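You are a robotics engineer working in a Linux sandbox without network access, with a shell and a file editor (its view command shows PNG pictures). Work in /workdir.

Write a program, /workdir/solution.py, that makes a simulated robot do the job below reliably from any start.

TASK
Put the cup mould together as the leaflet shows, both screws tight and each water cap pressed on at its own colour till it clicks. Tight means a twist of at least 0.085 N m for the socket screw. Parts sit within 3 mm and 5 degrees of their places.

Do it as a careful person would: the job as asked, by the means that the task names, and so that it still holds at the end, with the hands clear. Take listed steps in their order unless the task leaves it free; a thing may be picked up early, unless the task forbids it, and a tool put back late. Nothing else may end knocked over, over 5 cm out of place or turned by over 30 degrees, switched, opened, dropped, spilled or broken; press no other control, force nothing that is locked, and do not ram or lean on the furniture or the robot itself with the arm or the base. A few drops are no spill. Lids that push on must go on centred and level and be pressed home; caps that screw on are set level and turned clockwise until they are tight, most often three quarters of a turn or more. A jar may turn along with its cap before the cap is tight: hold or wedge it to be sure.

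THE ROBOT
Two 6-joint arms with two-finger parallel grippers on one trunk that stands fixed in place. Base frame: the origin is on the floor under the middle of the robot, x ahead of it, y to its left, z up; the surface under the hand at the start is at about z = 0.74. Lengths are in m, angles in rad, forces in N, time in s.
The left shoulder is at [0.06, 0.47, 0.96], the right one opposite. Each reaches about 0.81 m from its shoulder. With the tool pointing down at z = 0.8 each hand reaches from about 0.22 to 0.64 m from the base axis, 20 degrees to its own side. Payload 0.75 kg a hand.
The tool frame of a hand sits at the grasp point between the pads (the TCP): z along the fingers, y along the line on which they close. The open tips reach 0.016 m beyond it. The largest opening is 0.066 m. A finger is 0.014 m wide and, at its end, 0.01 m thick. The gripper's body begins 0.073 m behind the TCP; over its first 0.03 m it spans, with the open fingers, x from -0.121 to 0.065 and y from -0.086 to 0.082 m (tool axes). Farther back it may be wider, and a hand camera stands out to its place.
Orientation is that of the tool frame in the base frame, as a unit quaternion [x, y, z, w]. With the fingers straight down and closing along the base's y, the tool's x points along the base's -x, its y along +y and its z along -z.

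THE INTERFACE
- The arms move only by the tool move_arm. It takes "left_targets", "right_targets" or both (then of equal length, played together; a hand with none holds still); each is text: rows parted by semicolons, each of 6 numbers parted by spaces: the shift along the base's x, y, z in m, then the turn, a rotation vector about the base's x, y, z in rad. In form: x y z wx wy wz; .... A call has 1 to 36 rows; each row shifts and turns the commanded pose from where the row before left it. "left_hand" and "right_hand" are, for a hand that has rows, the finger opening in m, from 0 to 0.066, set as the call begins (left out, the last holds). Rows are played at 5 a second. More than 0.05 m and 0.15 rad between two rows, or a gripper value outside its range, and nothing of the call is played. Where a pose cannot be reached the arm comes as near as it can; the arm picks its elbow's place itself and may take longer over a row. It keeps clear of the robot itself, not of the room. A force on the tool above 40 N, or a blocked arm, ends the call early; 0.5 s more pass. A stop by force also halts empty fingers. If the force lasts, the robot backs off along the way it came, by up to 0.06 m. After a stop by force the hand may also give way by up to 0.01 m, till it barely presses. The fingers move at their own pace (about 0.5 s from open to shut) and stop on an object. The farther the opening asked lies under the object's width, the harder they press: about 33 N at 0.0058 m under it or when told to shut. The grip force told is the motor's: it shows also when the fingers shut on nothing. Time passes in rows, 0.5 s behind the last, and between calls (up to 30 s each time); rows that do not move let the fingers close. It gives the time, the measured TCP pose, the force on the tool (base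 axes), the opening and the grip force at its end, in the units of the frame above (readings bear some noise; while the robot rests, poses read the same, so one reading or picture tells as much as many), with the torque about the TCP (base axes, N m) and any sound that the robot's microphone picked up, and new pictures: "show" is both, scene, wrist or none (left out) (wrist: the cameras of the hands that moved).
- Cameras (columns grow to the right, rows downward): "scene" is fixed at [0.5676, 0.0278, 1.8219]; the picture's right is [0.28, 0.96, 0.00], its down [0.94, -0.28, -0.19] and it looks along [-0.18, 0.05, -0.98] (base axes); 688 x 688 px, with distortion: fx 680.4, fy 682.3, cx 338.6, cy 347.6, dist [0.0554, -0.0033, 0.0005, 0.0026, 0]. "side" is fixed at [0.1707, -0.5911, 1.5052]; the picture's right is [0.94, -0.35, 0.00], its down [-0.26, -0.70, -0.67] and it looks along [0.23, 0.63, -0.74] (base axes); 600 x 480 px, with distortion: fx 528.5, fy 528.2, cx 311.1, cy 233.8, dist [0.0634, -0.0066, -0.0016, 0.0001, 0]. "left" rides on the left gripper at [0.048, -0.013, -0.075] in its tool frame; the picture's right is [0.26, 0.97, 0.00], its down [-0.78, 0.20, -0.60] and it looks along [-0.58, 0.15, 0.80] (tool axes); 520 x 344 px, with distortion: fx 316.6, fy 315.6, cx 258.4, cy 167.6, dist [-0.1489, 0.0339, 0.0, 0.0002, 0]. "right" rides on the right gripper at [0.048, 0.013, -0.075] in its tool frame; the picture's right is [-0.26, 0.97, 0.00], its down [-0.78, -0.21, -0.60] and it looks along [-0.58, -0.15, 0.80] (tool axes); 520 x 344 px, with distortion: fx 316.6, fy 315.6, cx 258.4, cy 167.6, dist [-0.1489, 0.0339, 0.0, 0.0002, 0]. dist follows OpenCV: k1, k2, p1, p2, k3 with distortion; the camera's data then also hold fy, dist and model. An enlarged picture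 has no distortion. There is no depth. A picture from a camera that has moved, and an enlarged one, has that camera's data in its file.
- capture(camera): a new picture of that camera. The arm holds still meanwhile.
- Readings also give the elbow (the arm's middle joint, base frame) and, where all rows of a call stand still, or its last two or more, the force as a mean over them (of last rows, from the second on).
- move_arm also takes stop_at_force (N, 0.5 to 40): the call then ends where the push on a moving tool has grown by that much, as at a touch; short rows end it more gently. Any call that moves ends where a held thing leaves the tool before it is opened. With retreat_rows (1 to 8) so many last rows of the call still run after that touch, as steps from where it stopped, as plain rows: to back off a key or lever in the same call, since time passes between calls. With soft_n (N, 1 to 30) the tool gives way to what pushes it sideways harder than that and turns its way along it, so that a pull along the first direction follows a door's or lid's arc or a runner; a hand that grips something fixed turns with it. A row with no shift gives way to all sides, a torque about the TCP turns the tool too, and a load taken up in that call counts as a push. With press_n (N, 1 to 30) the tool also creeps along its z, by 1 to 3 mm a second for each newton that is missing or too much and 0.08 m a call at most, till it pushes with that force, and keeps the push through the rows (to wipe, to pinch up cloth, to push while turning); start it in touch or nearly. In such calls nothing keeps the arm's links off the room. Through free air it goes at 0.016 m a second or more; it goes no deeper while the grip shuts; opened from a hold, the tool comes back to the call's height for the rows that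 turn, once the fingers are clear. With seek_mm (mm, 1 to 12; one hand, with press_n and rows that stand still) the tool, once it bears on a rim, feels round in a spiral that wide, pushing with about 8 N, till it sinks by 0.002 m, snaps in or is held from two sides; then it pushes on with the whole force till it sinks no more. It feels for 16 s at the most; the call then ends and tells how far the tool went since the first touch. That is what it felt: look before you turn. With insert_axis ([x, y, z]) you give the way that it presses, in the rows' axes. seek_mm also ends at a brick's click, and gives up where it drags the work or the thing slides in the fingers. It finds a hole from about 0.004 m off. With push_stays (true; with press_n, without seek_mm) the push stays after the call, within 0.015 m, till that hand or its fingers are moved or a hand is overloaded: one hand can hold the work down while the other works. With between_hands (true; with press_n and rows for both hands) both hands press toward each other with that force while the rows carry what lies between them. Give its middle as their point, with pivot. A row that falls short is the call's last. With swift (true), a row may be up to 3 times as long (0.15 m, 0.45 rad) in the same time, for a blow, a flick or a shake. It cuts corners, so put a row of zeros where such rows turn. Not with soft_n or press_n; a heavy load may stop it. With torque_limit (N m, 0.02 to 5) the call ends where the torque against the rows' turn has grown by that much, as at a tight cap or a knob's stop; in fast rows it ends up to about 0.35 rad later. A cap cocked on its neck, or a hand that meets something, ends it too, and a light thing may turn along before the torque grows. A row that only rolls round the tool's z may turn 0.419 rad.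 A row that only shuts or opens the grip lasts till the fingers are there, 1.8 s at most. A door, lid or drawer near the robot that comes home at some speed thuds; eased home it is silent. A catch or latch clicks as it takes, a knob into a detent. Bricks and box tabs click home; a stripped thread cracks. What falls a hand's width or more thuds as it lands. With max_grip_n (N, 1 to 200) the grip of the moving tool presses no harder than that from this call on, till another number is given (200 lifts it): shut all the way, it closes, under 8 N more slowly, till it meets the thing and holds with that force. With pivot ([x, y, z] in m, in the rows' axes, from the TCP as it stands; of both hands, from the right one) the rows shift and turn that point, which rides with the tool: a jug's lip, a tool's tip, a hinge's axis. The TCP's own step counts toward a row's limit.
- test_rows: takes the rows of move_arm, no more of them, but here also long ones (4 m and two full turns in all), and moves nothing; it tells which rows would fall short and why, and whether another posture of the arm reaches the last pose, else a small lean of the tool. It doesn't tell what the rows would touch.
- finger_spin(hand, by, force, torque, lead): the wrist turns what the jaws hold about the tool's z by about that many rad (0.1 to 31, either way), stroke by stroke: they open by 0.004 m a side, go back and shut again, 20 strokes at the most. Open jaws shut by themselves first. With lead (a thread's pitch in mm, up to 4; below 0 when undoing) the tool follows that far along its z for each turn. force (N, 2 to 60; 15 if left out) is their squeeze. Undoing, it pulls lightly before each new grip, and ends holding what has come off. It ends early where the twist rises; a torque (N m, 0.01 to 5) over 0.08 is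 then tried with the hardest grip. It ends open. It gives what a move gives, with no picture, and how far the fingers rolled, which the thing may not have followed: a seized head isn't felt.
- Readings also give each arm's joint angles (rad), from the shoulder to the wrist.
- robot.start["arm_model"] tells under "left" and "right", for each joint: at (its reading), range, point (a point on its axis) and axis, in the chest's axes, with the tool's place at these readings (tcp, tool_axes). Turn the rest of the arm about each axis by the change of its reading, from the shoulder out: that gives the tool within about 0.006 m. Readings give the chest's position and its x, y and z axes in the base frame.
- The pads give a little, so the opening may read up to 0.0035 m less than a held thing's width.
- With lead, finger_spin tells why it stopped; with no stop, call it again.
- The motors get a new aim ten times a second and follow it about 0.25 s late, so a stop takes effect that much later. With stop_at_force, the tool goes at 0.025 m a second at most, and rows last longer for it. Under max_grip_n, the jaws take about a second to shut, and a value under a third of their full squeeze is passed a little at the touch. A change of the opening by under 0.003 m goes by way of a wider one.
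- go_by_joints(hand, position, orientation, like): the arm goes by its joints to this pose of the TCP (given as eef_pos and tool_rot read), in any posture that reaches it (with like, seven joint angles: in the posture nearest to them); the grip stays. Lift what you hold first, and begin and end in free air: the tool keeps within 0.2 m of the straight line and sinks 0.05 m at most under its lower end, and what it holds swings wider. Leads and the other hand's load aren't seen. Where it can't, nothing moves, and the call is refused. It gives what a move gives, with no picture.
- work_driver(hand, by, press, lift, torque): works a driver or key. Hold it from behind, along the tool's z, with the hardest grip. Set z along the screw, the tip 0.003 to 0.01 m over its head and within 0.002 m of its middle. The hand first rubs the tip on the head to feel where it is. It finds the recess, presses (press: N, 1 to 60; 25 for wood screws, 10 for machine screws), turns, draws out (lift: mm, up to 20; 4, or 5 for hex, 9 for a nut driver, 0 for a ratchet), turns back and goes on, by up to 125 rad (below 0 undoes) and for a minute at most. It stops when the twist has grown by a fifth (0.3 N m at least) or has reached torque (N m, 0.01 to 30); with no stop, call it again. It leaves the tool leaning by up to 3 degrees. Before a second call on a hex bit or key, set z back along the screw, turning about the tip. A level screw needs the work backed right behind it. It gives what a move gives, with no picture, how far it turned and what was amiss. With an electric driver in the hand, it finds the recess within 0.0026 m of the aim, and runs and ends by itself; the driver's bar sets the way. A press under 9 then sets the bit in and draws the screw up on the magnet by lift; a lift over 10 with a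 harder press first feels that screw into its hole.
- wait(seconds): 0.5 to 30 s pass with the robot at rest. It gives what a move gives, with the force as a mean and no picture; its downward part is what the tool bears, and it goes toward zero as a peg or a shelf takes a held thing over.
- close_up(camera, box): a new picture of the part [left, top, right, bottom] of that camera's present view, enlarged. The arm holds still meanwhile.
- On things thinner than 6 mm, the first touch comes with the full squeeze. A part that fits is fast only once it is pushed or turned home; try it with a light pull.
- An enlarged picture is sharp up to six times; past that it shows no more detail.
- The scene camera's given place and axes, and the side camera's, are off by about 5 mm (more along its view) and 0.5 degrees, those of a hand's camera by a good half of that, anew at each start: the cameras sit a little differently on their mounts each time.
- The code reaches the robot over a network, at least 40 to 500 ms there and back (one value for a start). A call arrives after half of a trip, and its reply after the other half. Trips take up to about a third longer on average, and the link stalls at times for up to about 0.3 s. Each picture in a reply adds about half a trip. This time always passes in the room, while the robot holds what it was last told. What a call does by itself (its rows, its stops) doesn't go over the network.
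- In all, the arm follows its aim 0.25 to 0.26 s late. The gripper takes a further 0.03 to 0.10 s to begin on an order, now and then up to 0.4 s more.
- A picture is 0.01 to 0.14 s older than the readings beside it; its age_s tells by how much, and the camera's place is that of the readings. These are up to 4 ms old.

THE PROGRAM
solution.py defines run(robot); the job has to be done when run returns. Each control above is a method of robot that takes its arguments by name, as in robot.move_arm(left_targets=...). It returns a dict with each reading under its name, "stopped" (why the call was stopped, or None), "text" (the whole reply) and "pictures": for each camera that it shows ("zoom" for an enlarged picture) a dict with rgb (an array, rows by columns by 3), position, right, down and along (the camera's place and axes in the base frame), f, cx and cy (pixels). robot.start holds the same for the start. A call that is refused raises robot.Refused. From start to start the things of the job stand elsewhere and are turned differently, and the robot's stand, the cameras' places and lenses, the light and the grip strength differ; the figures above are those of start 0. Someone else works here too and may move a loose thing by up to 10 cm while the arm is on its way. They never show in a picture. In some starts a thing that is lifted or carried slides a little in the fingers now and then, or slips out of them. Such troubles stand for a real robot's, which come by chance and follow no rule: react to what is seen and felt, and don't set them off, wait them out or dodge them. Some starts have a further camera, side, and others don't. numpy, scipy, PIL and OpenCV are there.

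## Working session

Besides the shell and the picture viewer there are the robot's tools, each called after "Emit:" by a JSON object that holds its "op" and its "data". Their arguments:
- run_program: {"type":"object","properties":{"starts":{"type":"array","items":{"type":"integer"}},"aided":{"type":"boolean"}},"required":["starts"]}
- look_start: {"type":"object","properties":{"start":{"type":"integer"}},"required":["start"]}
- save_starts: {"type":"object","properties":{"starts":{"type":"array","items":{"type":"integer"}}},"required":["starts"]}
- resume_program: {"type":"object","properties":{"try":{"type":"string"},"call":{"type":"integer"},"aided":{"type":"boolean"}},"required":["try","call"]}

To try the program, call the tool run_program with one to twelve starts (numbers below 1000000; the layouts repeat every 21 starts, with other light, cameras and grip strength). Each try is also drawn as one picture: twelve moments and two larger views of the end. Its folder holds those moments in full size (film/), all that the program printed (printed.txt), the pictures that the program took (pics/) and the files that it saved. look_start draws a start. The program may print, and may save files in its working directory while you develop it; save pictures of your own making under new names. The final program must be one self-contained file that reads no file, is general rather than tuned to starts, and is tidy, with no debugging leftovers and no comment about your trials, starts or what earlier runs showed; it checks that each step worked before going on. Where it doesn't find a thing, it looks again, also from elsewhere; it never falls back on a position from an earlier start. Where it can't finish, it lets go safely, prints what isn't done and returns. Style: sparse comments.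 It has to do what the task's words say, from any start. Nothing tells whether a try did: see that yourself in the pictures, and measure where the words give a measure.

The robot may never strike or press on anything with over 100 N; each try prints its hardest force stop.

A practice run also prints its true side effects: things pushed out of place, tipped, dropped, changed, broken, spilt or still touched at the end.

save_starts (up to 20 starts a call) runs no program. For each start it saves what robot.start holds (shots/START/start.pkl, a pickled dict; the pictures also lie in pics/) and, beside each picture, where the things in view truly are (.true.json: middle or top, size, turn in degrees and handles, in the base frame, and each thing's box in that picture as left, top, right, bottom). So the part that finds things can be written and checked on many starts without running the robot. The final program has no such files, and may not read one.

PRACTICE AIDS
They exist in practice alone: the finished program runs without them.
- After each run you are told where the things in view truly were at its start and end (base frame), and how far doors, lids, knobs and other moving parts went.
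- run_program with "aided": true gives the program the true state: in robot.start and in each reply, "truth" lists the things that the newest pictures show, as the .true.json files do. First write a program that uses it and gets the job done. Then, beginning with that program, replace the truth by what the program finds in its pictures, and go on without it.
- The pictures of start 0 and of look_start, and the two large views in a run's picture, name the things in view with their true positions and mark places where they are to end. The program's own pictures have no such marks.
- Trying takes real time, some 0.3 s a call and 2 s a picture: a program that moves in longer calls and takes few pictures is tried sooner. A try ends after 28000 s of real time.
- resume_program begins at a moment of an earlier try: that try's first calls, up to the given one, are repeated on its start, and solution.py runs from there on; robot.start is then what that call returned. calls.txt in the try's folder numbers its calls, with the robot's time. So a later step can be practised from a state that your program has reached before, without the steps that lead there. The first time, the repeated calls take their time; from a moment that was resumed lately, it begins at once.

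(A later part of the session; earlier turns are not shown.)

```bash
cd /workdir; cat src/kin.py src/shapes.py src/parts.py
```

```text
UP = np.array([0.0, 0.0, 1.0])
SHOULDER = {"left": np.array([0.06, 0.47, 0.96]), "right": np.array([0.06, -0.47, 0.96])}
JOINT_SIGN = {"left": np.array([-1, 1, 1, -1, 1, -1]), "right": np.ones(6)}
ELBOW = np.array([0.05955, 0.0, 0.3])
FOREARM, HAND = 0.3, 0.1997


def first(pair):
    return pair[0]


def rot(v):
    return Rotation.from_rotvec(np.asarray(v, float)).as_matrix()


def rotvec(R):
    return Rotation.from_matrix(R).as_rotvec()


def rz(a):
    c, s = np.cos(a), np.sin(a)
    return np.array([[c, -s, 0], [s, c, 0], [0, 0, 1.0]])


def ry(a):
    c, s = np.cos(a), np.sin(a)
    return np.array([[c, 0, s], [0, 1.0, 0], [-s, 0, c]])


def pose(R=np.eye(3), p=(0, 0, 0)):
    T = np.eye(4)
    T[:3, :3], T[:3, 3] = R, p
    return T


def inv(T):
    return pose(T[:3, :3].T, -T[:3, :3].T @ T[:3, 3])


def apply(T, X):
    return np.asarray(X) @ T[:3, :3].T + T[:3, 3]


def apply_each(poses, X):
    return X @ np.swapaxes(poses[..., :3, :3], -1, -2) + poses[..., None, :3, 3]


def wrap(a):
    return (a + np.pi) % (2 * np.pi) - np.pi


def chain(side, q):
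    """Tool pose, and a point on and the direction of each joint axis."""
    p, R = SHOULDER[side], np.eye(3)
    points, axes = [], []
    links = (None, ELBOW, FOREARM * UP, None, None, HAND * UP)
    for j, link in enumerate(links):
        pitch = j in (1, 2, 4)
        points.append(p)
        axes.append(R[:, 1 if pitch else 2])
        R = R @ (ry if pitch else rz)(q[j])
        if link is not None:
            p = p + R @ link
    return pose(R, p), np.array(points), np.array(axes)


def fk(side, q):
    return chain(side, q)[0]


def jacobian(side, q):
    T, points, axes = chain(side, q)
    return np.vstack([np.cross(axes, T[:3, 3] - points).T, axes.T])


def wrist(side, T):
    return T[..., :3, 3] - HAND * T[..., :3, 2] - SHOULDER[side]


def ik(side, T):
    """The joint angles for a pose, or for each in an array of poses."""
    x, y, z = np.moveaxis(wrist(side, T), -1, 0)
    upper, bend = np.linalg.norm(ELBOW), np.arctan2(ELBOW[0], ELBOW[2])
    e = np.arccos(np.clip((x * x + y * y + z * z - upper ** 2 - FOREARM ** 2) / (2 * upper * FOREARM), -1, 1))
    q0 = np.arctan2(y, x)
    q1 = np.arctan2(np.hypot(x, y), z) - np.arctan2(FOREARM * np.sin(e), upper + FOREARM * np.cos(e)) - bend
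    q2 = e + bend
    c0, s0, c, s = np.cos(q0), np.sin(q0), np.cos(q1 + q2), np.sin(q1 + q2)
    forearm = np.array([(c0 * c, s0 * c, -s), (-s0, c0, 0 * c), (c0 * s, s0 * s, c)])
    M = np.einsum("ij...,...jk->ik...", forearm, T[..., :3, :3])
    return np.stack([q0, q1, q2, np.arctan2(M[1, 2], M[0, 2]), np.arccos(np.clip(M[2, 2], -1, 1)),
                     np.arctan2(M[2, 1], -M[2, 0])], -1)


def tool_rot(heading, lean=0.0):
    """Fingers down, the hand camera looking toward heading, the fingers leaning out that way."""
    return rz(heading) @ ry(np.pi - lean)


MM = 0.001
TABLE = 0.74


def circle(r, z, step, centre=(0, 0)):
    a = np.linspace(0, 2 * np.pi, max(12, int(2 * np.pi * r / step)), endpoint=False)
    c, s = np.cos(a), np.sin(a)
    return np.c_[centre[0] + r * c, centre[1] + r * s, z + 0 * a, -s, c, 0 * a]


def segment(a, b, step):
    a, b = np.asarray(a, float), np.asarray(b, float)
    length = np.linalg.norm(b - a)
    n = max(1, int(length / step))
    t = (np.arange(n) + 0.5)[:, None] / n
    return np.c_[a + t * (b - a), np.tile((b - a) / length, (n, 1))]


class Turned:
    """A body of revolution: its profile as (radius, height) in mm, and circles drawn on it."""

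    def __init__(self, profile, marks=(), at=(0, 0, 0)):
        self.profile = np.array(profile, float) * MM
        self.marks = np.array(marks, float).reshape(-1, 2) * MM
        self.at = np.array(at, float) * MM
        r, z = self.profile[:, 0].max(), self.profile[:, 1]
        self.lo, self.hi = self.at + [-r, -r, z.min()], self.at + [r, r, z.max()]
        a, b = self.profile[:-1], self.profile[1:]
        rims = np.vstack([np.linspace(p, q, 1 + int(abs(q[1] - p[1]) / 0.004), endpoint=False) for p, q in zip(a, b)])
        self.skin = np.vstack([circle(r, z, 0.006)[:, :3] for r, z in rims]) + self.at
        d = (b - a) / np.linalg.norm(b - a, axis=1)[:, None]
        inward = 0.12 * MM * np.c_[-d[:, 1], d[:, 0]]
        self.walls = a + inward + 0.12 * MM * d, b + inward - 0.12 * MM * d

    def curves(self, eye, step):
        eye = eye - self.at
        rims = np.vstack([self.profile[:-1], self.marks])
        out = [circle(r, z, step) for r, z in rims if r > 0]
        rho, phi = np.hypot(eye[0], eye[1]), np.arctan2(eye[1], eye[0])
        for (r0, z0), (r1, z1) in zip(self.profile[:-1], self.profile[1:]):
            if z1 - z0 < 2.5 * MM:
                continue
            c = (r0 + (r1 - r0) * (eye[2] - z0) / (z1 - z0)) / (rho + 1e-9)
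            for a in (phi + np.arccos(c), phi - np.arccos(c)) if abs(c) < 1 else ():
                u = np.array([np.cos(a), np.sin(a), 0])
                out.append(segment(r0 * u + z0 * UP, r1 * u + z1 * UP, step))
        return [c + np.r_[self.at, 0, 0, 0] for c in out]

    def gap(self, P):
        """About how far the points lie outside it, hollows and undercuts counted as filled."""
        P = P - self.at
        r, z = np.hypot(P[:, 0], P[:, 1]), P[:, 2]
        steps = self.profile[self.profile[:, 0] > 0]
        return np.maximum(np.maximum(r - steps[:, :1], z - steps[:, 1:]).min(0), steps[0, 1] - z)

    def hides(self, P, eye):
        P, D = P - self.at, eye - P
        a, b = self.walls
        dz = np.where(np.abs(D[:, 2:]) < 1e-9, 1e-9, D[:, 2:])
        t0, t1 = (a[:, 1] - P[:, 2:]) / dz, (b[:, 1] - a[:, 1]) / dz
        x0, y0 = P[:, :1] + t0 * D[:, :1], P[:, 1:2] + t0 * D[:, 1:2]
        x1, y1, dr = t1 * D[:, :1], t1 * D[:, 1:2], b[:, 0] - a[:, 0]
        A = x1 * x1 + y1 * y1 - dr * dr + 1e-18
        B = x0 * x1 + y0 * y1 - a[:, 0] * dr
        disc = B * B - A * (x0 * x0 + y0 * y0 - a[:, 0] ** 2)
        hit = np.zeros(len(P), bool)
        for sign in (1, -1):
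            s = (-B + sign * np.sqrt(np.abs(disc))) / A
            t = t0 + s * t1
            hit |= ((disc > 0) & (s >= 0) & (s <= 1) & (t > 0) & (t < 1)).any(1)
        return hit


class Hull:
    """A convex body given by its corners in mm, with the edges that show and upright holes (x, y, diameter)."""

    def __init__(self, corners, lines=(), holes=(), marks=(), rounded=False):
        corners = np.array(corners, float) * MM
        self.planes = np.unique(ConvexHull(corners).equations.round(9), axis=0)
        self.lo, self.hi = corners.min(0), corners.max(0)
        self.skin = np.vstack([segment(a, b, 0.006)[:, :3] for a, b in combinations(corners[:8], 2)])
        self.lines = np.array(lines, float).reshape(-1, 2, 3) * MM
        self.holes = np.array(holes, float).reshape(-1, 3) * MM
        self.marks = np.array(marks, float).reshape(-1, 3) * MM
        self.rounded = rounded

    def curves(self, eye, step):
        lines = self.lines
        if self.rounded:
            faces = np.abs(lines.mean(1) @ self.planes[:, :3].T + self.planes[:, 3]) < 1e-7
            front = self.planes @ np.r_[eye, 1] > 0
            lines = lines[(faces & front).any(1) & (faces & ~front).any(1)]
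        out = [segment(a, b, step) for a, b in lines]
        return out + [circle(d / 2, self.hi[2], step, (x, y)) for x, y, d in np.vstack([self.holes, self.marks])]

    def gap(self, P):
        return (self.planes[:, :3] @ P.T + self.planes[:, 3:]).max(0)

    def hides(self, P, eye):
        D = eye - P
        depth, rate = P @ self.planes[:, :3].T + self.planes[:, 3] + 0.15 * MM, D @ self.planes[:, :3].T
        t = -depth / np.where(np.abs(rate) < 1e-12, 1e-12, rate)
        t0 = np.maximum(np.where(rate < 0, t, 0).max(1), 0)
        t1 = np.minimum(np.where(rate >= 0, t, 1).min(1), 1)
        hit = t0 < t1
        A, B = (P + t0[:, None] * D)[:, :2], (P + t1[:, None] * D)[:, :2]
        for x, y, d in self.holes:
            hit &= np.maximum(np.hypot(*(A - (x, y)).T), np.hypot(*(B - (x, y)).T)) > d / 2 + 0.15 * MM
        return hit


def frame(length, width, z, at=(0, 0)):
    return [(at[0] + sx * length / 2, at[1] + sy * width / 2, z) for sx, sy in ((1, 1), (-1, 1), (-1, -1), (1, -1))]


def sides(corners):
    return [(corners[i - 1], corners[i]) for i in range(4)]


def slab(length, width, z0, z1, holes=(), marks=(), at=(0, 0), foot=True):
    top, bottom = frame(length, width, z1, at), frame(length, width, z0, at)
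    return Hull(top + bottom, sides(top) + (sides(bottom) + list(zip(top, bottom)) if foot else []), holes, marks)


def bevelled(length, width, z0, z1, bevel, marks=()):
    """A slab with rounded edges, which show only where they bound it."""
    rims = [frame(length - 2 * b, width - 2 * b, z)
            for b, z in ((bevel, z0), (0, z0 + bevel), (0, z1 - bevel), (bevel, z1))]
    return Hull(sum(rims, []), sum(map(sides, rims), []), (), marks, rounded=True)


def pair(x, y, d):
    return [(x, y, d), (-x, -y, d)]


def solid(*profile):
    return [(0, profile[0][1]), *profile, (0, profile[-1][1])]
SCREW_HOLE = (57, 17)
NIPPLE = (112, -36)
MASS = {"stripper": 0.15, "cavity": 0.4, "runner": 0.25}
SHEET = [(-210, 0, 10), (210, 0, 10), (210, 145, 267), (-210, 145, 267)]
SHAPES = {
    "core": [Turned(solid((10.8, 0), (12, 1.2), (12, 20), (15, 20), (15, 30), (14, 30), (10.8, 52), (9, 54)))],
    "ring": [Turned([(16.5, 0), (17.9, 0), (19, 1.1), (19, 8.9), (17.9, 10), (16.5, 10), (15.4, 8.9), (15.4, 1.1),
                     (16.5, 0)])],
    "pillar": [Turned(solid((4.5, 0), (6, 1.5), (6, 68), (4.5, 70)))],
    "insert": [Turned(solid((17.7, 0), (19, 1.3), (19, 27.3), (18.5, 27.8), (9, 27.8), (9, 38), (7.5, 40)))],
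    "screw": [Turned(solid((2.3, 0), (3, 0.7), (3, 18), (5, 18), (5, 23.5), (4.5, 24)), [(2.8, 24)])],
    "bush": [Turned(solid((4.9, 0), (6, 1.1), (6, 13.5), (12, 13.5), (12, 24.3), (10.8, 25.5)), [(2.9, 25.5)])],
    "collar": [Turned([(13.6, 0), (22.8, 0), (24, 1.2), (24, 10.8), (22.8, 12), (13.6, 12), (12.4, 10.8), (12.4, 1.2),
                       (13.6, 0)])],
    **dict.fromkeys(("red cap", "blue cap"), [Turned(solid((10.9, 0), (10.9, 17.5), (9.5, 17.5), (9.5, 23.6), (6.5, 27)))]),
    "stripper": [slab(170, 52, 0, 10, pair(72, 0, 13.5) + pair(30, 0, 39.6))],
    "cavity": [slab(170, 52, 0, 28, pair(72, 0, 12.9) + pair(30, 0, 38.4) + pair(*SCREW_HOLE, 5.8))],
    "runner": [slab(170, 52, 0, 14, pair(72, 0, 12.8) + pair(30, 0, 19.3) + pair(*SCREW_HOLE, 6.7) + [(0, 0, 12.4)])],
    "base": [slab(180, 64, 12, 32, pair(72, 0, 12.4) + pair(30, 0, 24.4), foot=False),
             bevelled(269.6, 115.8, 0, 12.15, 1.1, [(s * NIPPLE[0], NIPPLE[1], 33.9) for s in (1, -1)]),
             *[Turned(solid((4.45, 12), (4.45, 27), (3.4, 28)), at=(s * NIPPLE[0], NIPPLE[1], 0)) for s in (1, -1)],
             *[Turned(solid((4.55, 13.9), (2, 14)), at=(s * x, y, 0)) for s in (1, -1)
               for x, y in ((120, 44), (60, -47))]],
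    "rack": [slab(230, 28, 2.5, 26, [(-100, 0, 13.8), (-55, 0, 13.8), (-10, 0, 13.6), (35, 0, 7.2), (75, 0, 7.2)],
                  foot=False), slab(254, 28, 0, 2.5, foot=False)],
    "key": [bevelled(80, 16, 98, 116, 2), slab(32, 32, 3, 45), slab(56, 32, 0, 3, marks=pair(21.4, 0, 7), foot=False),
            Turned(solid((2.7, 45), (2.7, 98)))],
    "leaflet": [Hull(SHEET + [(x, 150, 0) for x, _, _ in SHEET[:2]] + [(x, -4, 0) for x, _, _ in SHEET[:2]],
                     sides(SHEET))],
}


def fingers(opening, margin=0.0):
    """Both fingers in the tool frame; with a margin they only serve to hide things."""
    out = []
    for s in (1, -1):
        def rim(x0, x1, y0, y1, z):
            corners = ((x1 + margin, y0 - margin), (x0 - margin, y0 - margin), (x0 - margin, y1 + margin),
                       (x1 + margin, y1 + margin))
            return [np.array((x, s * (opening / MM / 2 + y), z)) for x, y in corners]
        tip, mid = rim(-0.9, 9.1, 0, 1.3, 15.3 + margin), rim(-19, 19.6, 4.7, 24.7, -38)
        lines = [(a, a + (b - a) * k) for a, b, k in zip(tip, mid, (0.8, 1, 0.1, 0.6))] + [tip[:2]]
        out.append(Hull(tip + mid, lines))
        if margin:
            out.append(Hull(mid + rim(-25, 26, 5.5, 24, -44) + rim(-28, 29, 6, 24, -50) + rim(-28, 29, 6, 24, -58)
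                            + rim(-22, 22, 6, 26, -75)))
    return out
```

```bash
cd /workdir; cat src/vision.py src/find.py
```

```text
class View:
    """A picture with its lens; T is the camera's pose in the base frame."""

    def __init__(self, picture):
        self.rgb = picture["rgb"]
        self.h, self.w = self.rgb.shape[:2]
        self.light = cv2.GaussianBlur(self.rgb.astype(np.float32) ** 2 / 256, (0, 0), 0.6)
        self.img = np.sqrt(np.sqrt(self.light) + 0.5) * 64
        self.f = np.array([picture["f"], picture.get("fy", picture["f"])])
        self.c = np.array([picture["cx"], picture["cy"]])
        self.dist = picture.get("dist", np.zeros(5))
        axes = np.c_[picture["right"], picture["down"], picture["along"]]
        self.T = pose(Rotation.from_matrix(axes).as_matrix(), picture["position"])
        self.cache = {}
        self.white = np.ones(3)

    def pixels(self, X):
        """Pixels of points given in the camera's own frame."""
        xy = X[..., :2] / np.maximum(X[..., 2:], 1e-4)
        x, y = xy[..., :1], xy[..., 1:]
        r2 = np.minimum(x * x + y * y, 2.0)
        k1, k2, p1, p2 = self.dist[:4]
        shear = np.concatenate([2 * p1 * x * y + p2 * (r2 + 2 * x * x), p1 * (r2 + 2 * y * y) + 2 * p2 * x * y], -1)
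        return (xy * (1 + k1 * r2 + k2 * r2 * r2) + shear) * self.f + self.c

    def project(self, X):
        return self.pixels(apply(inv(self.T), X))

    def within(self, uv, margin=3):
        return ((uv > margin) & (uv < (self.w - 1 - margin, self.h - 1 - margin))).all(-1)

    def sample(self, uv, img=None):
        uv = uv.astype(np.float32)
        return cv2.remap(self.img if img is None else img, uv[..., 0], uv[..., 1], cv2.INTER_LINEAR,
                         borderMode=cv2.BORDER_REPLICATE)

    def ridges(self, slack):
        """Per edge direction, how clear an edge lies within about slack pixels."""
        if slack not in self.cache:
            self.cache[slack] = ridge_maps(self.img, slack)
        return self.cache[slack]


def ridge_maps(img, slack):
    gx, gy = cv2.Sobel(img, -1, 1, 0) / 8, cv2.Sobel(img, -1, 0, 1) / 8
    xx, xy, yy = (gx * gx).sum(2), (gx * gy).sum(2), (gy * gy).sum(2)
    disc = cv2.getStructuringElement(cv2.MORPH_ELLIPSE, (2 * (slack // 2) + 1,) * 2)
    maps = []
    for a in np.arange(8) * np.pi / 8:
        c, s = np.float32(np.cos(a)), np.float32(np.sin(a))
        across = np.maximum(xx * c * c + 2 * xy * c * s + yy * s * s, 0)
        g = np.maximum(np.sqrt(across) - 2 * np.sqrt(np.maximum(xx + yy - across, 0)) - 0.7, 0)
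        maps.append(cv2.GaussianBlur(cv2.dilate(g / (g + 4), disc), (0, 0), 0.3 + 0.4 * slack))
    return np.array(maps)


def direction_bins(n):
    return np.round(np.arctan2(n[..., 1], n[..., 0]) * 8 / np.pi).astype(int) % 8


def hidden(X, eye, bodies):
    """Which of the points X the bodies, (solids, pose) pairs, hide from the eye."""
    out = np.zeros(len(X), bool)
    D = eye - X
    for solids, T in bodies:
        back = inv(T)
        for s in solids:
            C = apply(T, (s.lo + s.hi) / 2) - X
            t = np.clip((C * D).sum(1) / (D * D).sum(1), 0, 1)
            near = ~out & (((C - t[:, None] * D) ** 2).sum(1) < ((s.hi - s.lo) ** 2).sum() / 4)
            if near.any():
                out[near] = s.hides(apply(back, X[near]), apply(back, eye))
    return out


def outline(view, solids, T, others=(), spacing=4.0, margin=3):
    """Points and directions, in the body's own frame, of the edges that the camera sees."""
    eye = view.T[:3, 3]
    own = apply(inv(T), eye)
    E = np.vstack([c for s in solids
                   for c in s.curves(own, spacing * np.linalg.norm(own - (s.lo + s.hi) / 2) / view.f[0])])
    X = apply(T, E[:, :3])
    seen = view.within(view.project(X), margin) & (apply(inv(view.T), X)[:, 2] > 0.01)
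    seen[seen] = ~hidden(X[seen], eye, [(solids, T), *others])
    return E[seen]


def pixels_and_normals(view, E, T):
    C = inv(view.T) @ T
    uv = view.pixels(apply(C, E[:, :3]))
    d = view.pixels(apply(C, E[:, :3] + 1e-4 * E[:, 3:])) - uv
    d /= np.linalg.norm(d, axis=1)[:, None] + 1e-12
    return uv, np.c_[-d[:, 1], d[:, 0]]


def nearest_edges(view, uv, n, reach):
    """Signed distance to the likeliest edge from each point, and how clear that edge is (0 to 1)."""
    s = np.arange(-2 * reach - 2, 2 * reach + 3) / 2
    line = uv[:, None] + s[None, :, None] * n[:, None]
    t = 1.5 * np.c_[n[:, 1], -n[:, 0]][:, None]
    left, middle, right = (view.sample(line + k * t, view.light) for k in (-1, 0, 1))
    mean = (left + middle + right) / 3
    across = np.linalg.norm(mean[:, 2:] - mean[:, :-2], axis=2)
    g = np.maximum(across - np.linalg.norm(right - left, axis=2)[:, 1:-1] / 3, 0)
    s, peak = s[2:-2], g[:, 1:-1]
    contrast = peak * 16 / (mean[:, 2:-2].mean(2) + 1) ** 0.75
    clear = contrast / (contrast + 8)
    merit = np.where((peak >= g[:, :-2]) & (peak > g[:, 2:]) & (contrast > 2), clear, 0)
    merit = merit * np.exp(-(s / (0.8 * reach)) ** 2)
    i, k = np.arange(len(uv)), merit.argmax(1)
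    a, b, c = g[i, k], g[i, k + 1], g[i, k + 2]
    fine = np.clip(0.5 * (a - c) / np.minimum(a - 2 * b + c, -1e-6), -0.5, 0.5)
    return s[k] + fine / 2, np.where(merit[i, k] > 0, clear[i, k], 0)


def shift_scores(view, E, T, shifts, slack):
    """How well the outline lies on edges for each of the shifts (base axes)."""
    bins = direction_bins(pixels_and_normals(view, E, T)[1])
    X, maps = apply(inv(view.T) @ T, E[:, :3]), view.ridges(slack)
    scores = []
    for part in np.array_split(shifts @ view.T[:3, :3], 1 + len(shifts) * len(E) // 300000):
        uv = view.pixels((X + part[:, None]).astype(np.float32))
        u, v = np.clip(uv + 0.5, 0, (view.w - 1, view.h - 1)).astype(int).transpose(2, 0, 1)
        scores.append((maps[bins, v, u] * view.within(uv, 0)).mean(1))
    return np.concatenate(scores)


def grid(*axes):
    """All combinations of offsets; each axis is (direction, half range, step)."""
    values = [np.arange(-int(half / step), int(half / step) + 1) * step for _, half, step in axes]
    return np.stack(np.meshgrid(*values), -1).reshape(-1, len(axes)) @ np.array([a[0] for a in axes])


def motion(x, pivot):
    R = rot(x[3:])
    return pose(R, pivot + x[:3] - R @ pivot)


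def scene_outline(view, bodies, fixed, spacing):
    """The seen edges of all bodies, in the base frame."""
    out = [np.zeros((0, 6))]
    for i, (solids, T) in enumerate(bodies):
        E = outline(view, solids, T, [*bodies[:i], *bodies[i + 1:], *fixed], spacing)
        out.append(np.c_[apply(T, E[:, :3]), E[:, 3:] @ T[:3, :3].T])
    return np.vstack(out)


def align(view, bodies, fixed, pivot, spread, reaches=(6, 4, 3, 2, 2), start=np.zeros(6), spacing=3.0):
    """Moves the bodies as one till their edges lie on the picture's.

    spread is the prior: six deviations (shift, turn about the pivot), or a matrix whose columns are
    the likely errors. Gives the motion, the share of edges found, and the motion's covariance."""
    B = np.diag(spread) if np.ndim(spread) == 1 else spread
    u = np.linalg.lstsq(B, start, rcond=None)[0]
    share, H, E = 0.0, np.eye(B.shape[1]), None
    for k, reach in enumerate(reaches):
        D = motion(B @ u, pivot)
        if E is None or k == len(reaches) - 2:
            E = scene_outline(view, [(s, D @ T) for s, T in bodies], fixed, spacing)
            E = np.c_[apply(inv(D), E[:, :3]), E[:, 3:] @ D[:3, :3]]
        if len(E) < 8:
            break
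        uv, n = pixels_and_normals(view, E, D)
        d, w = nearest_edges(view, uv, n, reach)
        X, eps = apply(D, E[:, :3]), 1e-5
        slope = np.stack([((view.project(X + e * eps) - uv) * n).sum(1) / eps for e in np.eye(3)], 1)
        J = np.c_[slope, np.cross(X - apply(D, pivot), slope)] @ B
        step = np.zeros_like(u)
        for _ in range(5):
            weight = w / (1 + ((d - J @ step) / (0.1 + reach / 4)) ** 2)
            H = (J.T * weight) @ J + np.eye(len(u))
            step = np.linalg.solve(H, J.T @ (weight * d) - u)
        u = u + step
        share = np.mean((w > 0.25) & (np.abs(d - J @ step) < 0.9))
    return motion(B @ u, pivot), share, B @ np.linalg.inv(H) @ B.T




AREA = np.array([(0.16, -0.66), (0.84, 0.68)])
X, Y = np.eye(3)[:2]


def plan_view(view, height, step):
    """Where a grid of points at this height over the table lies in the picture, and the grid's x and y."""
    x, y = (np.arange(a, b, step) for a, b in AREA.T)
    return view.project(np.stack([*np.meshgrid(x, y), np.full((len(y), len(x)), TABLE + height)], -1)), x, y


def best_places(maps, x, y, points, channels, count):
    """Slides and turns a flat pattern over the maps; channels(yaw) tells which map each of its points reads."""
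    step = x[1] - x[0]
    pad = int(np.abs(points[:, :2]).max() * 1.5 / step)
    maps = np.pad(maps, ((0, 0), (pad, pad), (pad, pad)))
    best, yaw = np.zeros((2, len(y), len(x)), np.float32)
    for a in np.radians(np.arange(-90, 90, 3)):
        score = np.zeros_like(best)
        for (i, j, _), k in zip(np.round(points @ rz(a).T / step).astype(int) + pad, channels(a)):
            score += maps[k, j:j + len(y), i:i + len(x)]
        yaw[score > best] = a
        best = np.maximum(best, score)
    out = []
    for _ in range(count):
        j, i = np.unravel_index(best.argmax(), best.shape)
        out.append(pose(rz(yaw[j, i]), (x[i], y[j], TABLE)))
        cv2.circle(best, (int(i), int(j)), int(0.025 / step), 0, -1)
    return out


def flat_search(view, solid, count):
    """Likely poses, but for half a turn, of a flat-topped body on the table."""
    uv, x, y = plan_view(view, solid.hi[2], 0.002)
    E = np.vstack(solid.curves(UP, 0.006))
    E = E[E[:, 2] > solid.hi[2] - 1e-6]
    maps = ridge_maps(view.sample(uv), 2) * view.within(uv)
    return best_places(maps, x, y, E[:, :3], lambda a: direction_bins(E[:, 3:] @ rz(a + np.pi / 2).T), count)


def table_colour(view):
    uv = plan_view(view, 0, 0.01)[0][:, 12:50]
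    seen = view.within(uv)
    return np.median(view.sample(uv, view.rgb)[seen] if seen.any() else view.rgb.reshape(-1, 3), 0) + 1.0


def tint(view, uv):
    """How much warmer (red over blue) and redder (red over green) than the table the picture is there."""
    r, g, b = np.moveaxis((view.sample(uv, view.rgb) + 1.0) / view.white, -1, 0)
    return (r - b) / (r + b), (r - g) / (r + g)


def find_key(view):
    handle = SHAPES["key"][0]
    uv, x, y = plan_view(view, handle.hi[2] - 0.004, 0.002)
    warm, red = tint(view, uv)
    orange = (warm > 0.3) & (warm > 1.3 * red) & (red > 0.1) & view.within(uv)
    inside = grid((X, 0.037, 0.004), (Y, 0.005, 0.005))
    around = np.vstack([grid((X, 0.037, 0.004)) + s * 0.018 * Y for s in (1, -1)])
    maps = np.array([orange, -0.5 * orange], np.float32)
    return best_places(maps, x, y, np.vstack([inside, around]), lambda a: [0] * len(inside) + [1] * len(around), 1)[0]


def find_leaflet(view, base):
    """The sheet stands behind the mould, and is brighter than what lies around it."""
    sheet = SHAPES["leaflet"][0]
    E = np.vstack(sheet.curves(UP, 0.02))
    inward = np.cross(np.cross(*sheet.lines[:2, 1] - sheet.lines[:2, 0]), E[:, 3:])
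    inward /= np.linalg.norm(inward, axis=1)[:, None]
    grey = np.log(view.rgb.mean(2, dtype=np.float32) + 10)
    shifts = grid((base[:3, 0], 0.16, 0.004), (base[:3, 1], 0.12, 0.004))
    best = (-np.inf, None)
    for a in np.radians(np.arange(-30, 31, 2)):
        T = base @ pose(rz(a), 0.27 * Y)
        inner, outer = (view.project((apply(T, E[:, :3] + k * inward) + shifts[:, None]).astype(np.float32))
                        for k in (0.003, -0.015))
        score = (np.minimum(view.sample(inner, grey) - view.sample(outer, grey), 0.4) * view.within(outer)).sum(1)
        best = max(best, (score.max(), pose(p=shifts[score.argmax()]) @ T), key=lambda b: b[0])
    return best[1]


def clearest(views, point):
    """The view in which the point lies farthest from the border."""
    def room(view):
        uv = view.project(point)
        return min(*uv, *((view.w, view.h) - uv))
    return max(views, key=room)


def pixel_size(view, point):
    return np.linalg.norm(view.T[:3, 3] - point) / view.f[0]


def match(view, solids, T, others):
    """How well a body's edges show (0 to 1), how much of it is in sight, and its tint."""
    spacing = min(4.0, 0.003 / pixel_size(view, T[:3, 3]))
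    E = outline(view, solids, T, others, spacing)
    if len(E) < 8:
        return 0.0, 0.0, (0.0, 0.0)
    sight = len(E) / len(outline(view, solids, T, (), spacing, -1e4))
    colour = [float(c.mean()) for c in tint(view, pixels_and_normals(view, E, T)[0][None])]
    return float(shift_scores(view, E, T, np.zeros((1, 3)), 2)[0]), sight, colour


def cell_search(view, solids, T, half):
    """The best place for the body within half of T on its plane, and its score."""
    size = pixel_size(view, T[:3, 3])
    E = outline(view, solids, T, (), max(4.0, np.linalg.norm(solids[0].hi - solids[0].lo) / size / 12), -1e4)
    shifts = grid((X, half + size, 3 * size), (Y, half + size, 3 * size))
    scores = shift_scores(view, E, T, shifts, 4)
    return scores.max(), pose(p=shifts[scores.argmax()]) @ T


def slide(view, solids, T, others, reach=5):
    """The pose on its plane in which the body fits the picture best."""
    turn = 1e-6 if isinstance(solids[0], Turned) and T[2, 2] > 0.9 else 0.05
    spread = [0.004, 0.004, 1e-6, 1e-6, 1e-6, turn]
    return align(view, [(solids, T)], others, T[:3, 3], spread, (reach, 4, 3, 2, 2))[0] @ T
```

```bash
cd /workdir; cat src/world.py src/plan.py
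```

```text
PLATES = ("stripper", "cavity", "runner")
COUNT = {"stripper": 1, "cavity": 1, "runner": 1, "pillar": 2, "collar": 1, "ring": 2, "insert": 2, "core": 2,
         "red cap": 1, "blue cap": 1, "bush": 1, "screw": 2}
HALF_TURN = pose(rz(np.pi))
RACK_BEHIND = pose(p=(0, 0.137, 0))


class Thing:
    def __init__(self, kind, T):
        self.kind, self.T, self.solids = kind, T, SHAPES[kind]
        self.loose = kind in COUNT
        self.placed = False

    @property
    def body(self):
        return self.solids, self.T

    @property
    def middle(self):
        return apply(self.T, (self.solids[0].lo + self.solids[0].hi) / 2)


def gap(P, bodies, far=0.05):
    """How far each of the points lies from the nearest body, up to far."""
    out = np.full(P.shape[:-1], far)
    for solids, T in bodies:
        local = apply(inv(T), P)
        for s in solids:
            near = ((local > s.lo - far) & (local < s.hi + far)).all(-1)
            if near.any():
                out[near] = np.minimum(out[near], s.gap(local[near]))
    return out


def pose_of(view, bodies):
    """The share of the bodies' edges that shows, and the first body's pose, when they are fitted as one."""
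    T = bodies[0][1]
    D, share, _ = align(view, bodies, [], T[:3, 3], [0.01] * 5 + [0.03], (10, 8, 6, 4, 3, 2, 2))
    return share, D @ T


def colour_fits(kind, warm, red):
    if kind == "red cap":
        return red > 0.2 and red > 0.72 * warm
    if kind == "blue cap":
        return warm < -0.12
    if kind == "stripper":
        return warm < -0.04
    if kind in ("core", "collar"):
        return warm > 0.1 and red < 0.72 * warm
    return -0.08 < warm < (0.45 if kind == "ring" else 0.2)


class World:
    """What stands where. Its frame is the base frame, but for the scene camera's error along the table."""

    def __init__(self, robot):
        self.robot = robot
        self.things = []
        self.corrections = {}

    def bodies(self, *but):
        return [t.body for t in self.things if t not in but]

    def one(self, kind):
        return next(t for t in self.things if t.kind == kind)

    def missing(self):
        return [k for k, n in COUNT.items() if sum(t.kind == k for t in self.things) < n]

    def picture(self, camera, box=None, white=None):
        if box is None:
            view = View(self.robot.capture(camera=camera)["pictures"][camera])
        else:
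            view = View(self.robot.close_up(camera=camera, box=[int(b) for b in box])["pictures"]["zoom"])
        view.T = self.corrections.get(camera, np.eye(4)) @ view.T
        view.white = table_colour(view) if white is None else white
        return view

    def enlarge(self, camera, whole, uv, size):
        size = min(int(size), whole.w)
        extent = np.array([size, size * whole.h // whole.w])
        corner = np.clip(uv - extent / 2, 0, (whole.w, whole.h) - extent).astype(int)
        return self.picture(camera, [*corner, *(corner + extent)], whole.white)

    def mould_view(self, camera, whole, base):
        points = np.vstack([apply(base @ pose(p=(0, y, z)), SHAPES["base"][1].skin) for y, z in ((0, 0.06), (0.09, 0))])
        uv = whole.project(points)
        size = (np.ptp(uv, axis=0) * (1, whole.w / whole.h)).max()
        return self.enlarge(camera, whole, (uv.min(0) + uv.max(0)) / 2, size + 16)

    def tiles(self, camera, whole):
        """Enlarged pictures that cover the table."""
        uv = plan_view(whole, 0.02, 0.02)[0][2:-2, 3:-3].reshape(-1, 2)
        uv = uv[whole.within(uv)]
        size = int(whole.w * 0.00062 / pixel_size(whole, self.one("base").middle))
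        extent = np.array([size, size * whole.h // whole.w])
        counts = np.maximum(np.ceil((np.ptp(uv, axis=0) - 30) / (extent - 30)), 1).astype(int)
        us, vs = (np.linspace(a, b, n) for a, b, n in zip(uv.min(0) + extent / 2, uv.max(0) - extent / 2, counts))
        return [self.enlarge(camera, whole, np.array([u, v]), size) for u in us for v in vs
                if (np.abs(uv - (u, v)) < extent / 2 - 15).all(1).sum() > 6]

    def find_fixtures(self, camera):
        whole = self.picture(camera)
        for guess in flat_search(whole, SHAPES["base"][0], 3):
            view = self.mould_view(camera, whole, guess)
            share, seen = max((pose_of(view, [(SHAPES["base"], guess @ turn)]) for turn in (np.eye(4), HALF_TURN)),
                              key=first)
            if share > 0.55:
                break
        else:
            raise Trouble("the mould's base is not in sight")
        both = pose_of(view, [(SHAPES["base"], seen), (SHAPES["rack"], seen @ RACK_BEHIND)])
        if both[0] > 0.85 * share:
            seen = both[1]
        eye = view.T[:3, 3]
        place = eye + (seen[:3, 3] - eye) * (TABLE - eye[2]) / (seen[2, 3] - eye[2])
        base = pose(rz(np.arctan2(seen[1, 0], seen[0, 0])), place)
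        self.corrections[camera] = base @ inv(seen)
        for v in (whole, view):
            v.T = self.corrections[camera] @ v.T
        warm = tint(view, view.project(apply(base, [[(s * (NIPPLE[0] + 10) * MM, NIPPLE[1] * MM, 0.012) for s in (1, -1)]])))[0]
        self.red_side = 1 if warm[0, 0] > warm[0, 1] else -1
        self.things = [Thing("base", base), Thing("leaflet", find_leaflet(whole, base))]
        tiles = self.tiles(camera, whole)
        for kind, guesses in (("rack", [base @ RACK_BEHIND, *flat_search(whole, SHAPES["rack"][0], 2)]),
                              ("key", [find_key(whole)])):
            fits = [self.try_fit(tiles, kind, T @ turn) for T in guesses for turn in (np.eye(4), HALF_TURN)]
            self.things.append(Thing(kind, max(fits, key=first)[1]))
        return whole, tiles

    def try_fit(self, views, kind, T, others=()):
        """A score for such a thing near T, and the pose in which it fits best."""
        thing, others = Thing(kind, T), [*self.bodies(), *others]
        view = clearest(views, thing.middle)
        thing.T = slide(view, thing.solids, T, others)
        return self.score(view, thing, others), thing.T

    def score(self, view, thing, others):
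        score, sight, colour = match(view, thing.solids, thing.T, others)
        if thing.loose and not colour_fits(thing.kind, *colour):
            return 0.0
        return score * min(1.0, 0.5 + sight)

    def has_room(self, kind, T):
        if kind == "pillar" and np.linalg.norm(self.rack_holes() - T[:3, 3], axis=1).min() < 0.003:
            return all(np.linalg.norm(t.T[:3, 3] - T[:3, 3]) > 0.01 for t in self.things if t.kind == kind)
        return gap(apply(T, SHAPES[kind][0].skin), self.bodies()).min() > -0.0025

    def rack_holes(self):
        rack = self.one("rack")
        return apply(rack.T, [(x, y, 0.004) for x, y, d in rack.solids[0].holes if d > 0.012])

    def accept(self, views, guesses, least, others=()):
        """Takes in the best of the guesses, (kind, pose) pairs, for the things that are missing."""
        fits = [(*self.try_fit(views, kind, T, others), kind) for kind, T in guesses]
        for score, T, kind in sorted(fits, key=lambda f: -f[0]):
            if score > least and kind in self.missing() and self.has_room(kind, T):
                thing = Thing(kind, T)
                if self.score(clearest(views, thing.middle), thing, [*self.bodies(), *others]) > least:
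                    self.things.append(thing)

    def strange_spots(self, views, others):
        """Places on the table near which a picture shows edges that no known thing explains."""
        spots = np.array([(x, y, TABLE) for x in np.arange(*AREA[:, 0], 0.04) for y in np.arange(*AREA[:, 1], 0.04)])
        strange = {}
        for view in views:
            known = np.zeros((view.h, view.w), np.uint8)
            for solids, T in [*self.bodies(), *others]:
                for s in solids:
                    P = apply(inv(view.T) @ T, s.skin)
                    uv = view.pixels(P[(P[:, 2] > 0.01) & (np.hypot(P[:, 0], P[:, 1]) < 1.4 * P[:, 2])])
                    if len(uv) > 2:
                        cv2.fillConvexPoly(known, cv2.convexHull(uv.astype(np.int32)), 1)
            edges = (view.ridges(2).max(0) > 0.45) & (cv2.dilate(known, np.ones((9, 9))) == 0)
            strange[view] = cv2.distanceTransform((~edges).astype(np.uint8), cv2.DIST_L2, 3)
        for spot in spots:
            view = clearest(views, spot + 0.01 * UP)
            uv, reach = view.project(spot + 0.01 * UP), 0.036 / pixel_size(view, spot)
            if view.within(uv, -reach / 2) and view.sample(uv[None, None], strange[view])[0, 0] < reach:
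                yield spot

    def guesses(self, views, kind, poses, count):
        found = [cell_search(clearest(views, T[:3, 3] + 0.015 * UP), SHAPES[kind], T, 0.02) for T in poses]
        out = []
        for score, T in sorted(found, key=lambda f: -f[0]):
            if score > 0.4 and len(out) < count and self.has_room(kind, T):
                if all(np.abs(T - U).max() > 0.004 for _, U in out):
                    out.append((kind, T))
        return out

    def find_parts(self, whole, views, others=(), least=0.55):
        """Looks for the parts that are missing, standing on the table, in the rack or on the mould's base."""
        plates = [k for k in self.missing() if k in PLATES]
        self.accept(views, [(k, T) for k in plates for T in flat_search(whole, SHAPES[k][0], 4)], least, others)
        if "pillar" in self.missing():
            self.accept(views, [("pillar", pose(p=p)) for p in self.rack_holes()], least, others)
        ledge = apply(self.one("base").T, grid((X, 0.12, 0.04), (Y, 0.04, 0.04)) + 0.012 * UP)
        for on_table in (True, False):
            kinds = [k for k in self.missing() if k not in PLATES]
            spots = list(self.strange_spots(views, others)) if on_table and kinds else ledge
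            for group in ([k for k in kinds if k != "screw"], [k for k in kinds if k == "screw"]):
                poses = [pose(p=p) for p in spots]
                self.accept(views, [g for k in group for g in self.guesses(views, k, poses, 6)], least, others)

    def look_again(self, camera, others=()):
        """Forgets the loose parts that no longer show in their places, and looks for them."""
        whole = self.picture(camera)
        views = self.tiles(camera, whole)
        for thing in [t for t in self.things if t.loose and not t.placed]:
            view, rest = clearest(views, thing.middle), [*self.bodies(thing), *others]
            seen = Thing(thing.kind, slide(view, thing.solids, thing.T, rest))
            log("   still there", thing.kind, round(self.score(view, seen, rest), 2), ((seen.T - thing.T)[:2, 3] * 1e3).round(1))  #D
            if self.score(view, seen, rest) < 0.55:
                self.things.remove(thing)
            elif np.linalg.norm(seen.middle - thing.middle) > 0.002:
                thing.T = seen.T
        self.find_parts(whole, views, others)
        log("missing", self.missing())  #D


# For each kind: its width where it is held, the heights over its foot at which the fingertips may end,
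# and the top of the band on which they bear (mm).
HOLD = {"core": (30, [22.5], 30), "ring": (38, [2.5], 9), "pillar": (12, [29, 41], 68), "stripper": (52, [2.5], 10),
        "cavity": (52, [12, 16], 28), "insert": (18, [29.8], 38), "runner": (52, [3], 14), "screw": (10, [16, 18.5], 23.5),
        "bush": (24, [15.5], 24.3), "collar": (48, [2.8], 10.8), "red cap": (22, [6], 17.5), "blue cap": (22, [6], 17.5),
        "head": (10, [18.7], 23.5)}
# A plate can also be held by the web between its two big holes.
WEB = {"stripper": 22.6, "cavity": 23.8, "runner": 45.7}
PAD = np.array([(-6.1, 0, 0), (-0.9, 0, 15.3), (9.1, 0, 15.3), (12.1, 0, 0)]) * MM
LEANS = np.radians([0, 8, 15, 22, 29, 36, 41, 46, 50])
LOOK_BACK = 0.055


def block_points(*sections, step):
    """Points on the skin of a body given by its sections, (y, x0, x1, z0, z1) in mm."""
    sections, P = np.array(sections, float), []
    ys = np.linspace(*sections[[0, -1], 0], 2 + int(np.ptp(sections[:, 0]) / step))
    for y in ys:
        x0, x1, z0, z1 = (np.interp(y, sections[:, 0], c) for c in sections.T[1:])
        xs, zs = (np.linspace(a, b, 2 + int((b - a) / step)) for a, b in ((x0, x1), (z0, z1)))
        P += [(x, y, z) for x in xs for z in zs if x in (x0, x1) or z in (z0, z1) or y in ys[[0, -1]]]
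    return np.array(P) * MM


@lru_cache
def hand_points(side, opening, step=7):
    """Points on the hand's skin, in the tool frame: rail, camera, bracket with its strut, wrist and fingers."""
    camera = 13 if side == "right" else -13
    P = [block_points((-84, -21, 21, -104, -75), (-25, -32, 32, -104, -75), (25, -32, 32, -104, -75),
                      (84, -21, 21, -104, -75), step=step),
         block_points((camera - 12, 32, 66, -99, -74), (camera + 12, 32, 66, -99, -74), step=step),
         block_points((-28, -120, -56, -138, -95), (28, -120, -56, -138, -95), step=1.5 * step),
         block_points((-15, -56, -32, -120, -95), (15, -56, -32, -120, -95), step=step),
         block_points((-33, -36, 36, -235, -104), (33, -36, 36, -235, -104), step=2 * step)]
    sections = np.array([(15.3, -0.9, 9.1, 0, 2.5), (-38, -19, 20, 4.5, 25), (-50, -28, 29, 6, 25), (-75, -24, 24, 6, 26)])
    for z in np.r_[15.3:-8:-0.4 * step, -10:-75:-step]:
        x0, x1, y0, y1 = (np.interp(-z, -sections[:, 0], c) for c in sections.T[1:])
        P.append(np.array([(x, s * (opening / MM / 2 + y), z) for x in np.linspace(x0, x1, 4) for y in (y0, y1)
                           for s in (1, -1)]) * MM)
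    return np.vstack(P)


Hold = namedtuple("Hold", "cost lean tool width openings")


def holds(kind):
    """The ways to hold a part, each with the tool's pose in the part's frame."""
    width, heights, top = HOLD[kind]
    plate = kind in PLATES
    styles = [(0.5 * k, 0, width, height, (14, 9, 6), LEANS) for k, height in enumerate(heights)]
    if plate:
        styles.append((30, np.pi / 2, WEB[kind], top - 7, (10,), LEANS[:5]))
    out = []
    for cost, heading, width, height, margins, leans in styles:
        for lean, shift in product(leans, (0,) if plate else (0, -0.002, 0.002, -0.0035, 0.0035)):
            R = tool_rot(0, lean)
            T = pose(R, [shift - R[0] @ PINCH, 0, height * MM - (PAD @ R[2]).min()])
            x, _, z = apply(T, PAD[::-1]).T
            bearing = top * MM - np.interp(0, np.maximum.accumulate(x), z)
            if bearing > 0.0028:
                out.append(Hold(cost + 5 * lean ** 2 + (shift / 0.0022) ** 2 + (0.004 / bearing) ** 2, lean,
                                pose(rz(heading)) @ T, width * MM, [(width + m) * MM for m in margins]))
    return out


HOLDS = {kind: holds(kind) for kind in HOLD}


def yaw_of(T):
    return np.arctan2(T[1, 0], T[0, 0])


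def upright(yaw, foot):
    return pose(rz(yaw), foot)


CELL, FAR = 0.003, 0.018
CORNER, CELLS = np.array([0.1, -0.75, TABLE - 0.006]), (270, 500, 92)


@lru_cache(60)
def imprint(solid, place):
    T = np.reshape(place, (4, 4))
    P = apply(T, solid.skin)
    lo, hi = (np.clip((p - CORNER) / CELL, 0, CELLS).astype(int) for p in (P.min(0) - FAR, P.max(0) + FAR + CELL))
    box = tuple(map(slice, lo, hi))
    cells = CORNER + CELL * np.mgrid[box].reshape(3, -1).T
    return box, solid.gap(apply(inv(T), cells)).reshape(hi - lo).astype(np.float32)


class Room:
    """How far each place over the table lies from the nearest thing, up to FAR."""

    def __init__(self, bodies):
        self.bodies = bodies
        self.field = np.empty(CELLS, np.float32)
        self.field[:] = np.minimum(CORNER[2] - TABLE + CELL * np.arange(CELLS[2]), FAR)
        for solids, T in bodies:
            for box, gaps in (imprint(s, tuple(T.flat)) for s in solids):
                np.minimum(self.field[box], gaps, out=self.field[box])

    def gap(self, P):
        return map_coordinates(self.field, np.moveaxis((P - CORNER) / CELL, -1, 0), order=1, mode="nearest")

    def rise(self, kind, foot):
        """How far a part must be lifted to pass over what stands near it."""
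        reach = np.linalg.norm(SHAPES[kind][0].hi[:2]) + 0.03
        P = np.vstack([apply(T, s.skin) for solids, T in self.bodies for s in solids if solids is not SHAPES["leaflet"]])
        return max(P[np.hypot(*(P - foot)[:, :2].T) < reach, 2].max(initial=0) + 0.01 - foot[2], 0.025)


# The empty hand comes or goes by `back` along its fingers; `way` is the lift and the way back with the part.
Stance = namedtuple("Stance", "cost yaw opening back way")
Plan = namedtuple("Plan", "cost arm hold take put")
NO_STANCE = Stance(np.inf, 0, OPEN, 0, (0, 0))
NO_PLAN = Plan(np.inf, None, None, None, None)
LOW_WAYS = [(0.005, 0.06), (0.02, 0.06), (0.005, 0.1), (0.02, 0.1), (0.005, 0.14)]


def strain(arm, poses):
    """A cost for an elbow that is nearly straight and a wrist that is little bent or far rolled."""
    q = arm.joints(poses)
    cost = (np.maximum(0.95 - q[..., 2], 0) / 0.3) ** 2 + (np.maximum(0.55 - q[..., 4], 0) / 0.2) ** 2 + q[..., 5] ** 2 / 3
    return np.where(arm.reaches(poses), cost, np.inf)


def crowding(room, P):
    """A cost for how near points come to things or, less so, to the table; infinite where they touch."""
    height, gaps = P[..., 2] - TABLE, room.gap(P)
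    table = np.where(gaps > height - 0.0002, 0.003, 0)
    nearest = (gaps + table).min(-1)
    cost = np.maximum(0.01 / np.maximum(nearest + 0.001, 1e-4) - 0.6, 0) ** 2
    return np.where((nearest > 0.0004) & (height.min(-1) > 0.002), cost, np.inf)


def good_enough(choices, rate):
    """The cost and the best of the choices, which are rated in turn till one is good; later ones cost more."""
    best = (np.inf, choices[0])
    for k, choice in enumerate(choices):
        if best[0] > 1.5 * k + 0.5 or k == 0:
            best = min(best, (rate(choice) + 1.5 * k, choice), key=first)
    return best


class Stances:
    """The ways for one hand to take a part from T, or to put it there."""

    def __init__(self, room, arm, kind, T, taking):
        foot = T[:3, 3]
        self.room, self.arm, self.kind, self.known = room, arm, kind, {}
        rise = room.rise(kind, foot)
        self.ways = [(rise, 0.0)] + (LOW_WAYS if taking else [])
        if kind in PLATES:
            self.yaws = yaw_of(T) + np.array([0, np.pi])
        else:
            self.yaws = yaw_of(room.bodies[0][1]) + np.radians(np.arange(0, 360, 7.5))
        tools = np.array([upright(yaw, foot) for yaw in self.yaws]) @ np.array([h.tool for h in HOLDS[kind]])[:, None]
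        costs = strain(arm, np.array([tools, raised(tools, 0.025 if taking else rise), backed(tools, LOOK_BACK)])).max(0)
        costs[arm.joints(raised(tools, TRAVEL - foot[2]))[..., 4] < LOWEST[4]] = np.inf
        self.tools, self.costs, self.bounds = tools, costs, costs.copy()
        for h, hold in enumerate(HOLDS[kind]):
            fit = costs[h] < np.inf
            if fit.any():
                P = apply_each(tools[h, fit], hand_points(arm.side, hold.openings[-1], 30))
                self.bounds[h, fit] += crowding(room, P)

    def best(self, h):
        """The best stance with hold h."""
        if h not in self.known:
            best = NO_STANCE
            for y in np.argsort(self.bounds[h])[:12]:
                if self.bounds[h, y] < best.cost - 0.5:
                    best = min(best, self.closely(h, y, best.cost - self.costs[h, y]), key=first)
            self.known[h] = best
        return self.known[h]

    def least(self):
        """The cost of the best hold and stance."""
        costs, best = np.array([hold.cost for hold in HOLDS[self.kind]]), np.inf
        bounds = costs + self.bounds.min(1)
        for h in np.argsort(bounds):
            if bounds[h] < 0.8 * best - 1:
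                best = min(best, costs[h] + self.best(h).cost)
        return best

    def rate(self, poses, P):
        poses = np.array(poses)
        return crowding(self.room, apply_each(poses, P).reshape(-1, 3)) if self.arm.reaches(poses).all() else np.inf

    def closely(self, h, y, limit):
        arm, hold, tool = self.arm, HOLDS[self.kind][h], self.tools[h, y]
        skin = apply(inv(hold.tool), SHAPES[self.kind][0].skin)

        def loaded(way):
            poses = arm.way_up(tool, *way)
            free = len(spaced(way[0])) - 1
            part = self.room.gap(apply_each(np.array(poses[free:]), skin)).min()
            return self.rate(poses[1:], hand_points(arm.side, hold.width)) if part > 0.0025 else np.inf

        near = [backed(tool, d) for d in (0, 0.012, 0.03)]
        cost, opening = good_enough(hold.openings, lambda o: self.rate(near, hand_points(arm.side, o)))
        if cost >= limit:
            return NO_STANCE
        far, back = good_enough((LOOK_BACK, 0.1, 0.14),
                                lambda d: self.rate(arm.way_up(tool, 0, d)[3:], hand_points(arm.side, opening)))
        if far >= limit:
            return NO_STANCE
        out, way = good_enough(self.ways, loaded)
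        return Stance(self.costs[h, y] + max(cost, far, out), self.yaws[y], opening, back, way)


def carry(takes, puts, best=NO_PLAN):
    """The best plan that joins the two, if it beats the one given."""
    kind = takes.kind
    bounds = np.array([hold.cost for hold in HOLDS[kind]]) + takes.bounds.min(1) + 1.5 * puts.bounds.min(1)
    for h in np.argsort(bounds):
        if bounds[h] < 0.85 * best.cost - 0.5 and takes.best(h).cost < np.inf:
            hold, take, put = HOLDS[kind][h], takes.best(h), puts.best(h)
            best = min(best, Plan(hold.cost + take.cost + 1.5 * put.cost, takes.arm, hold, take, put), key=first)
    return best
```

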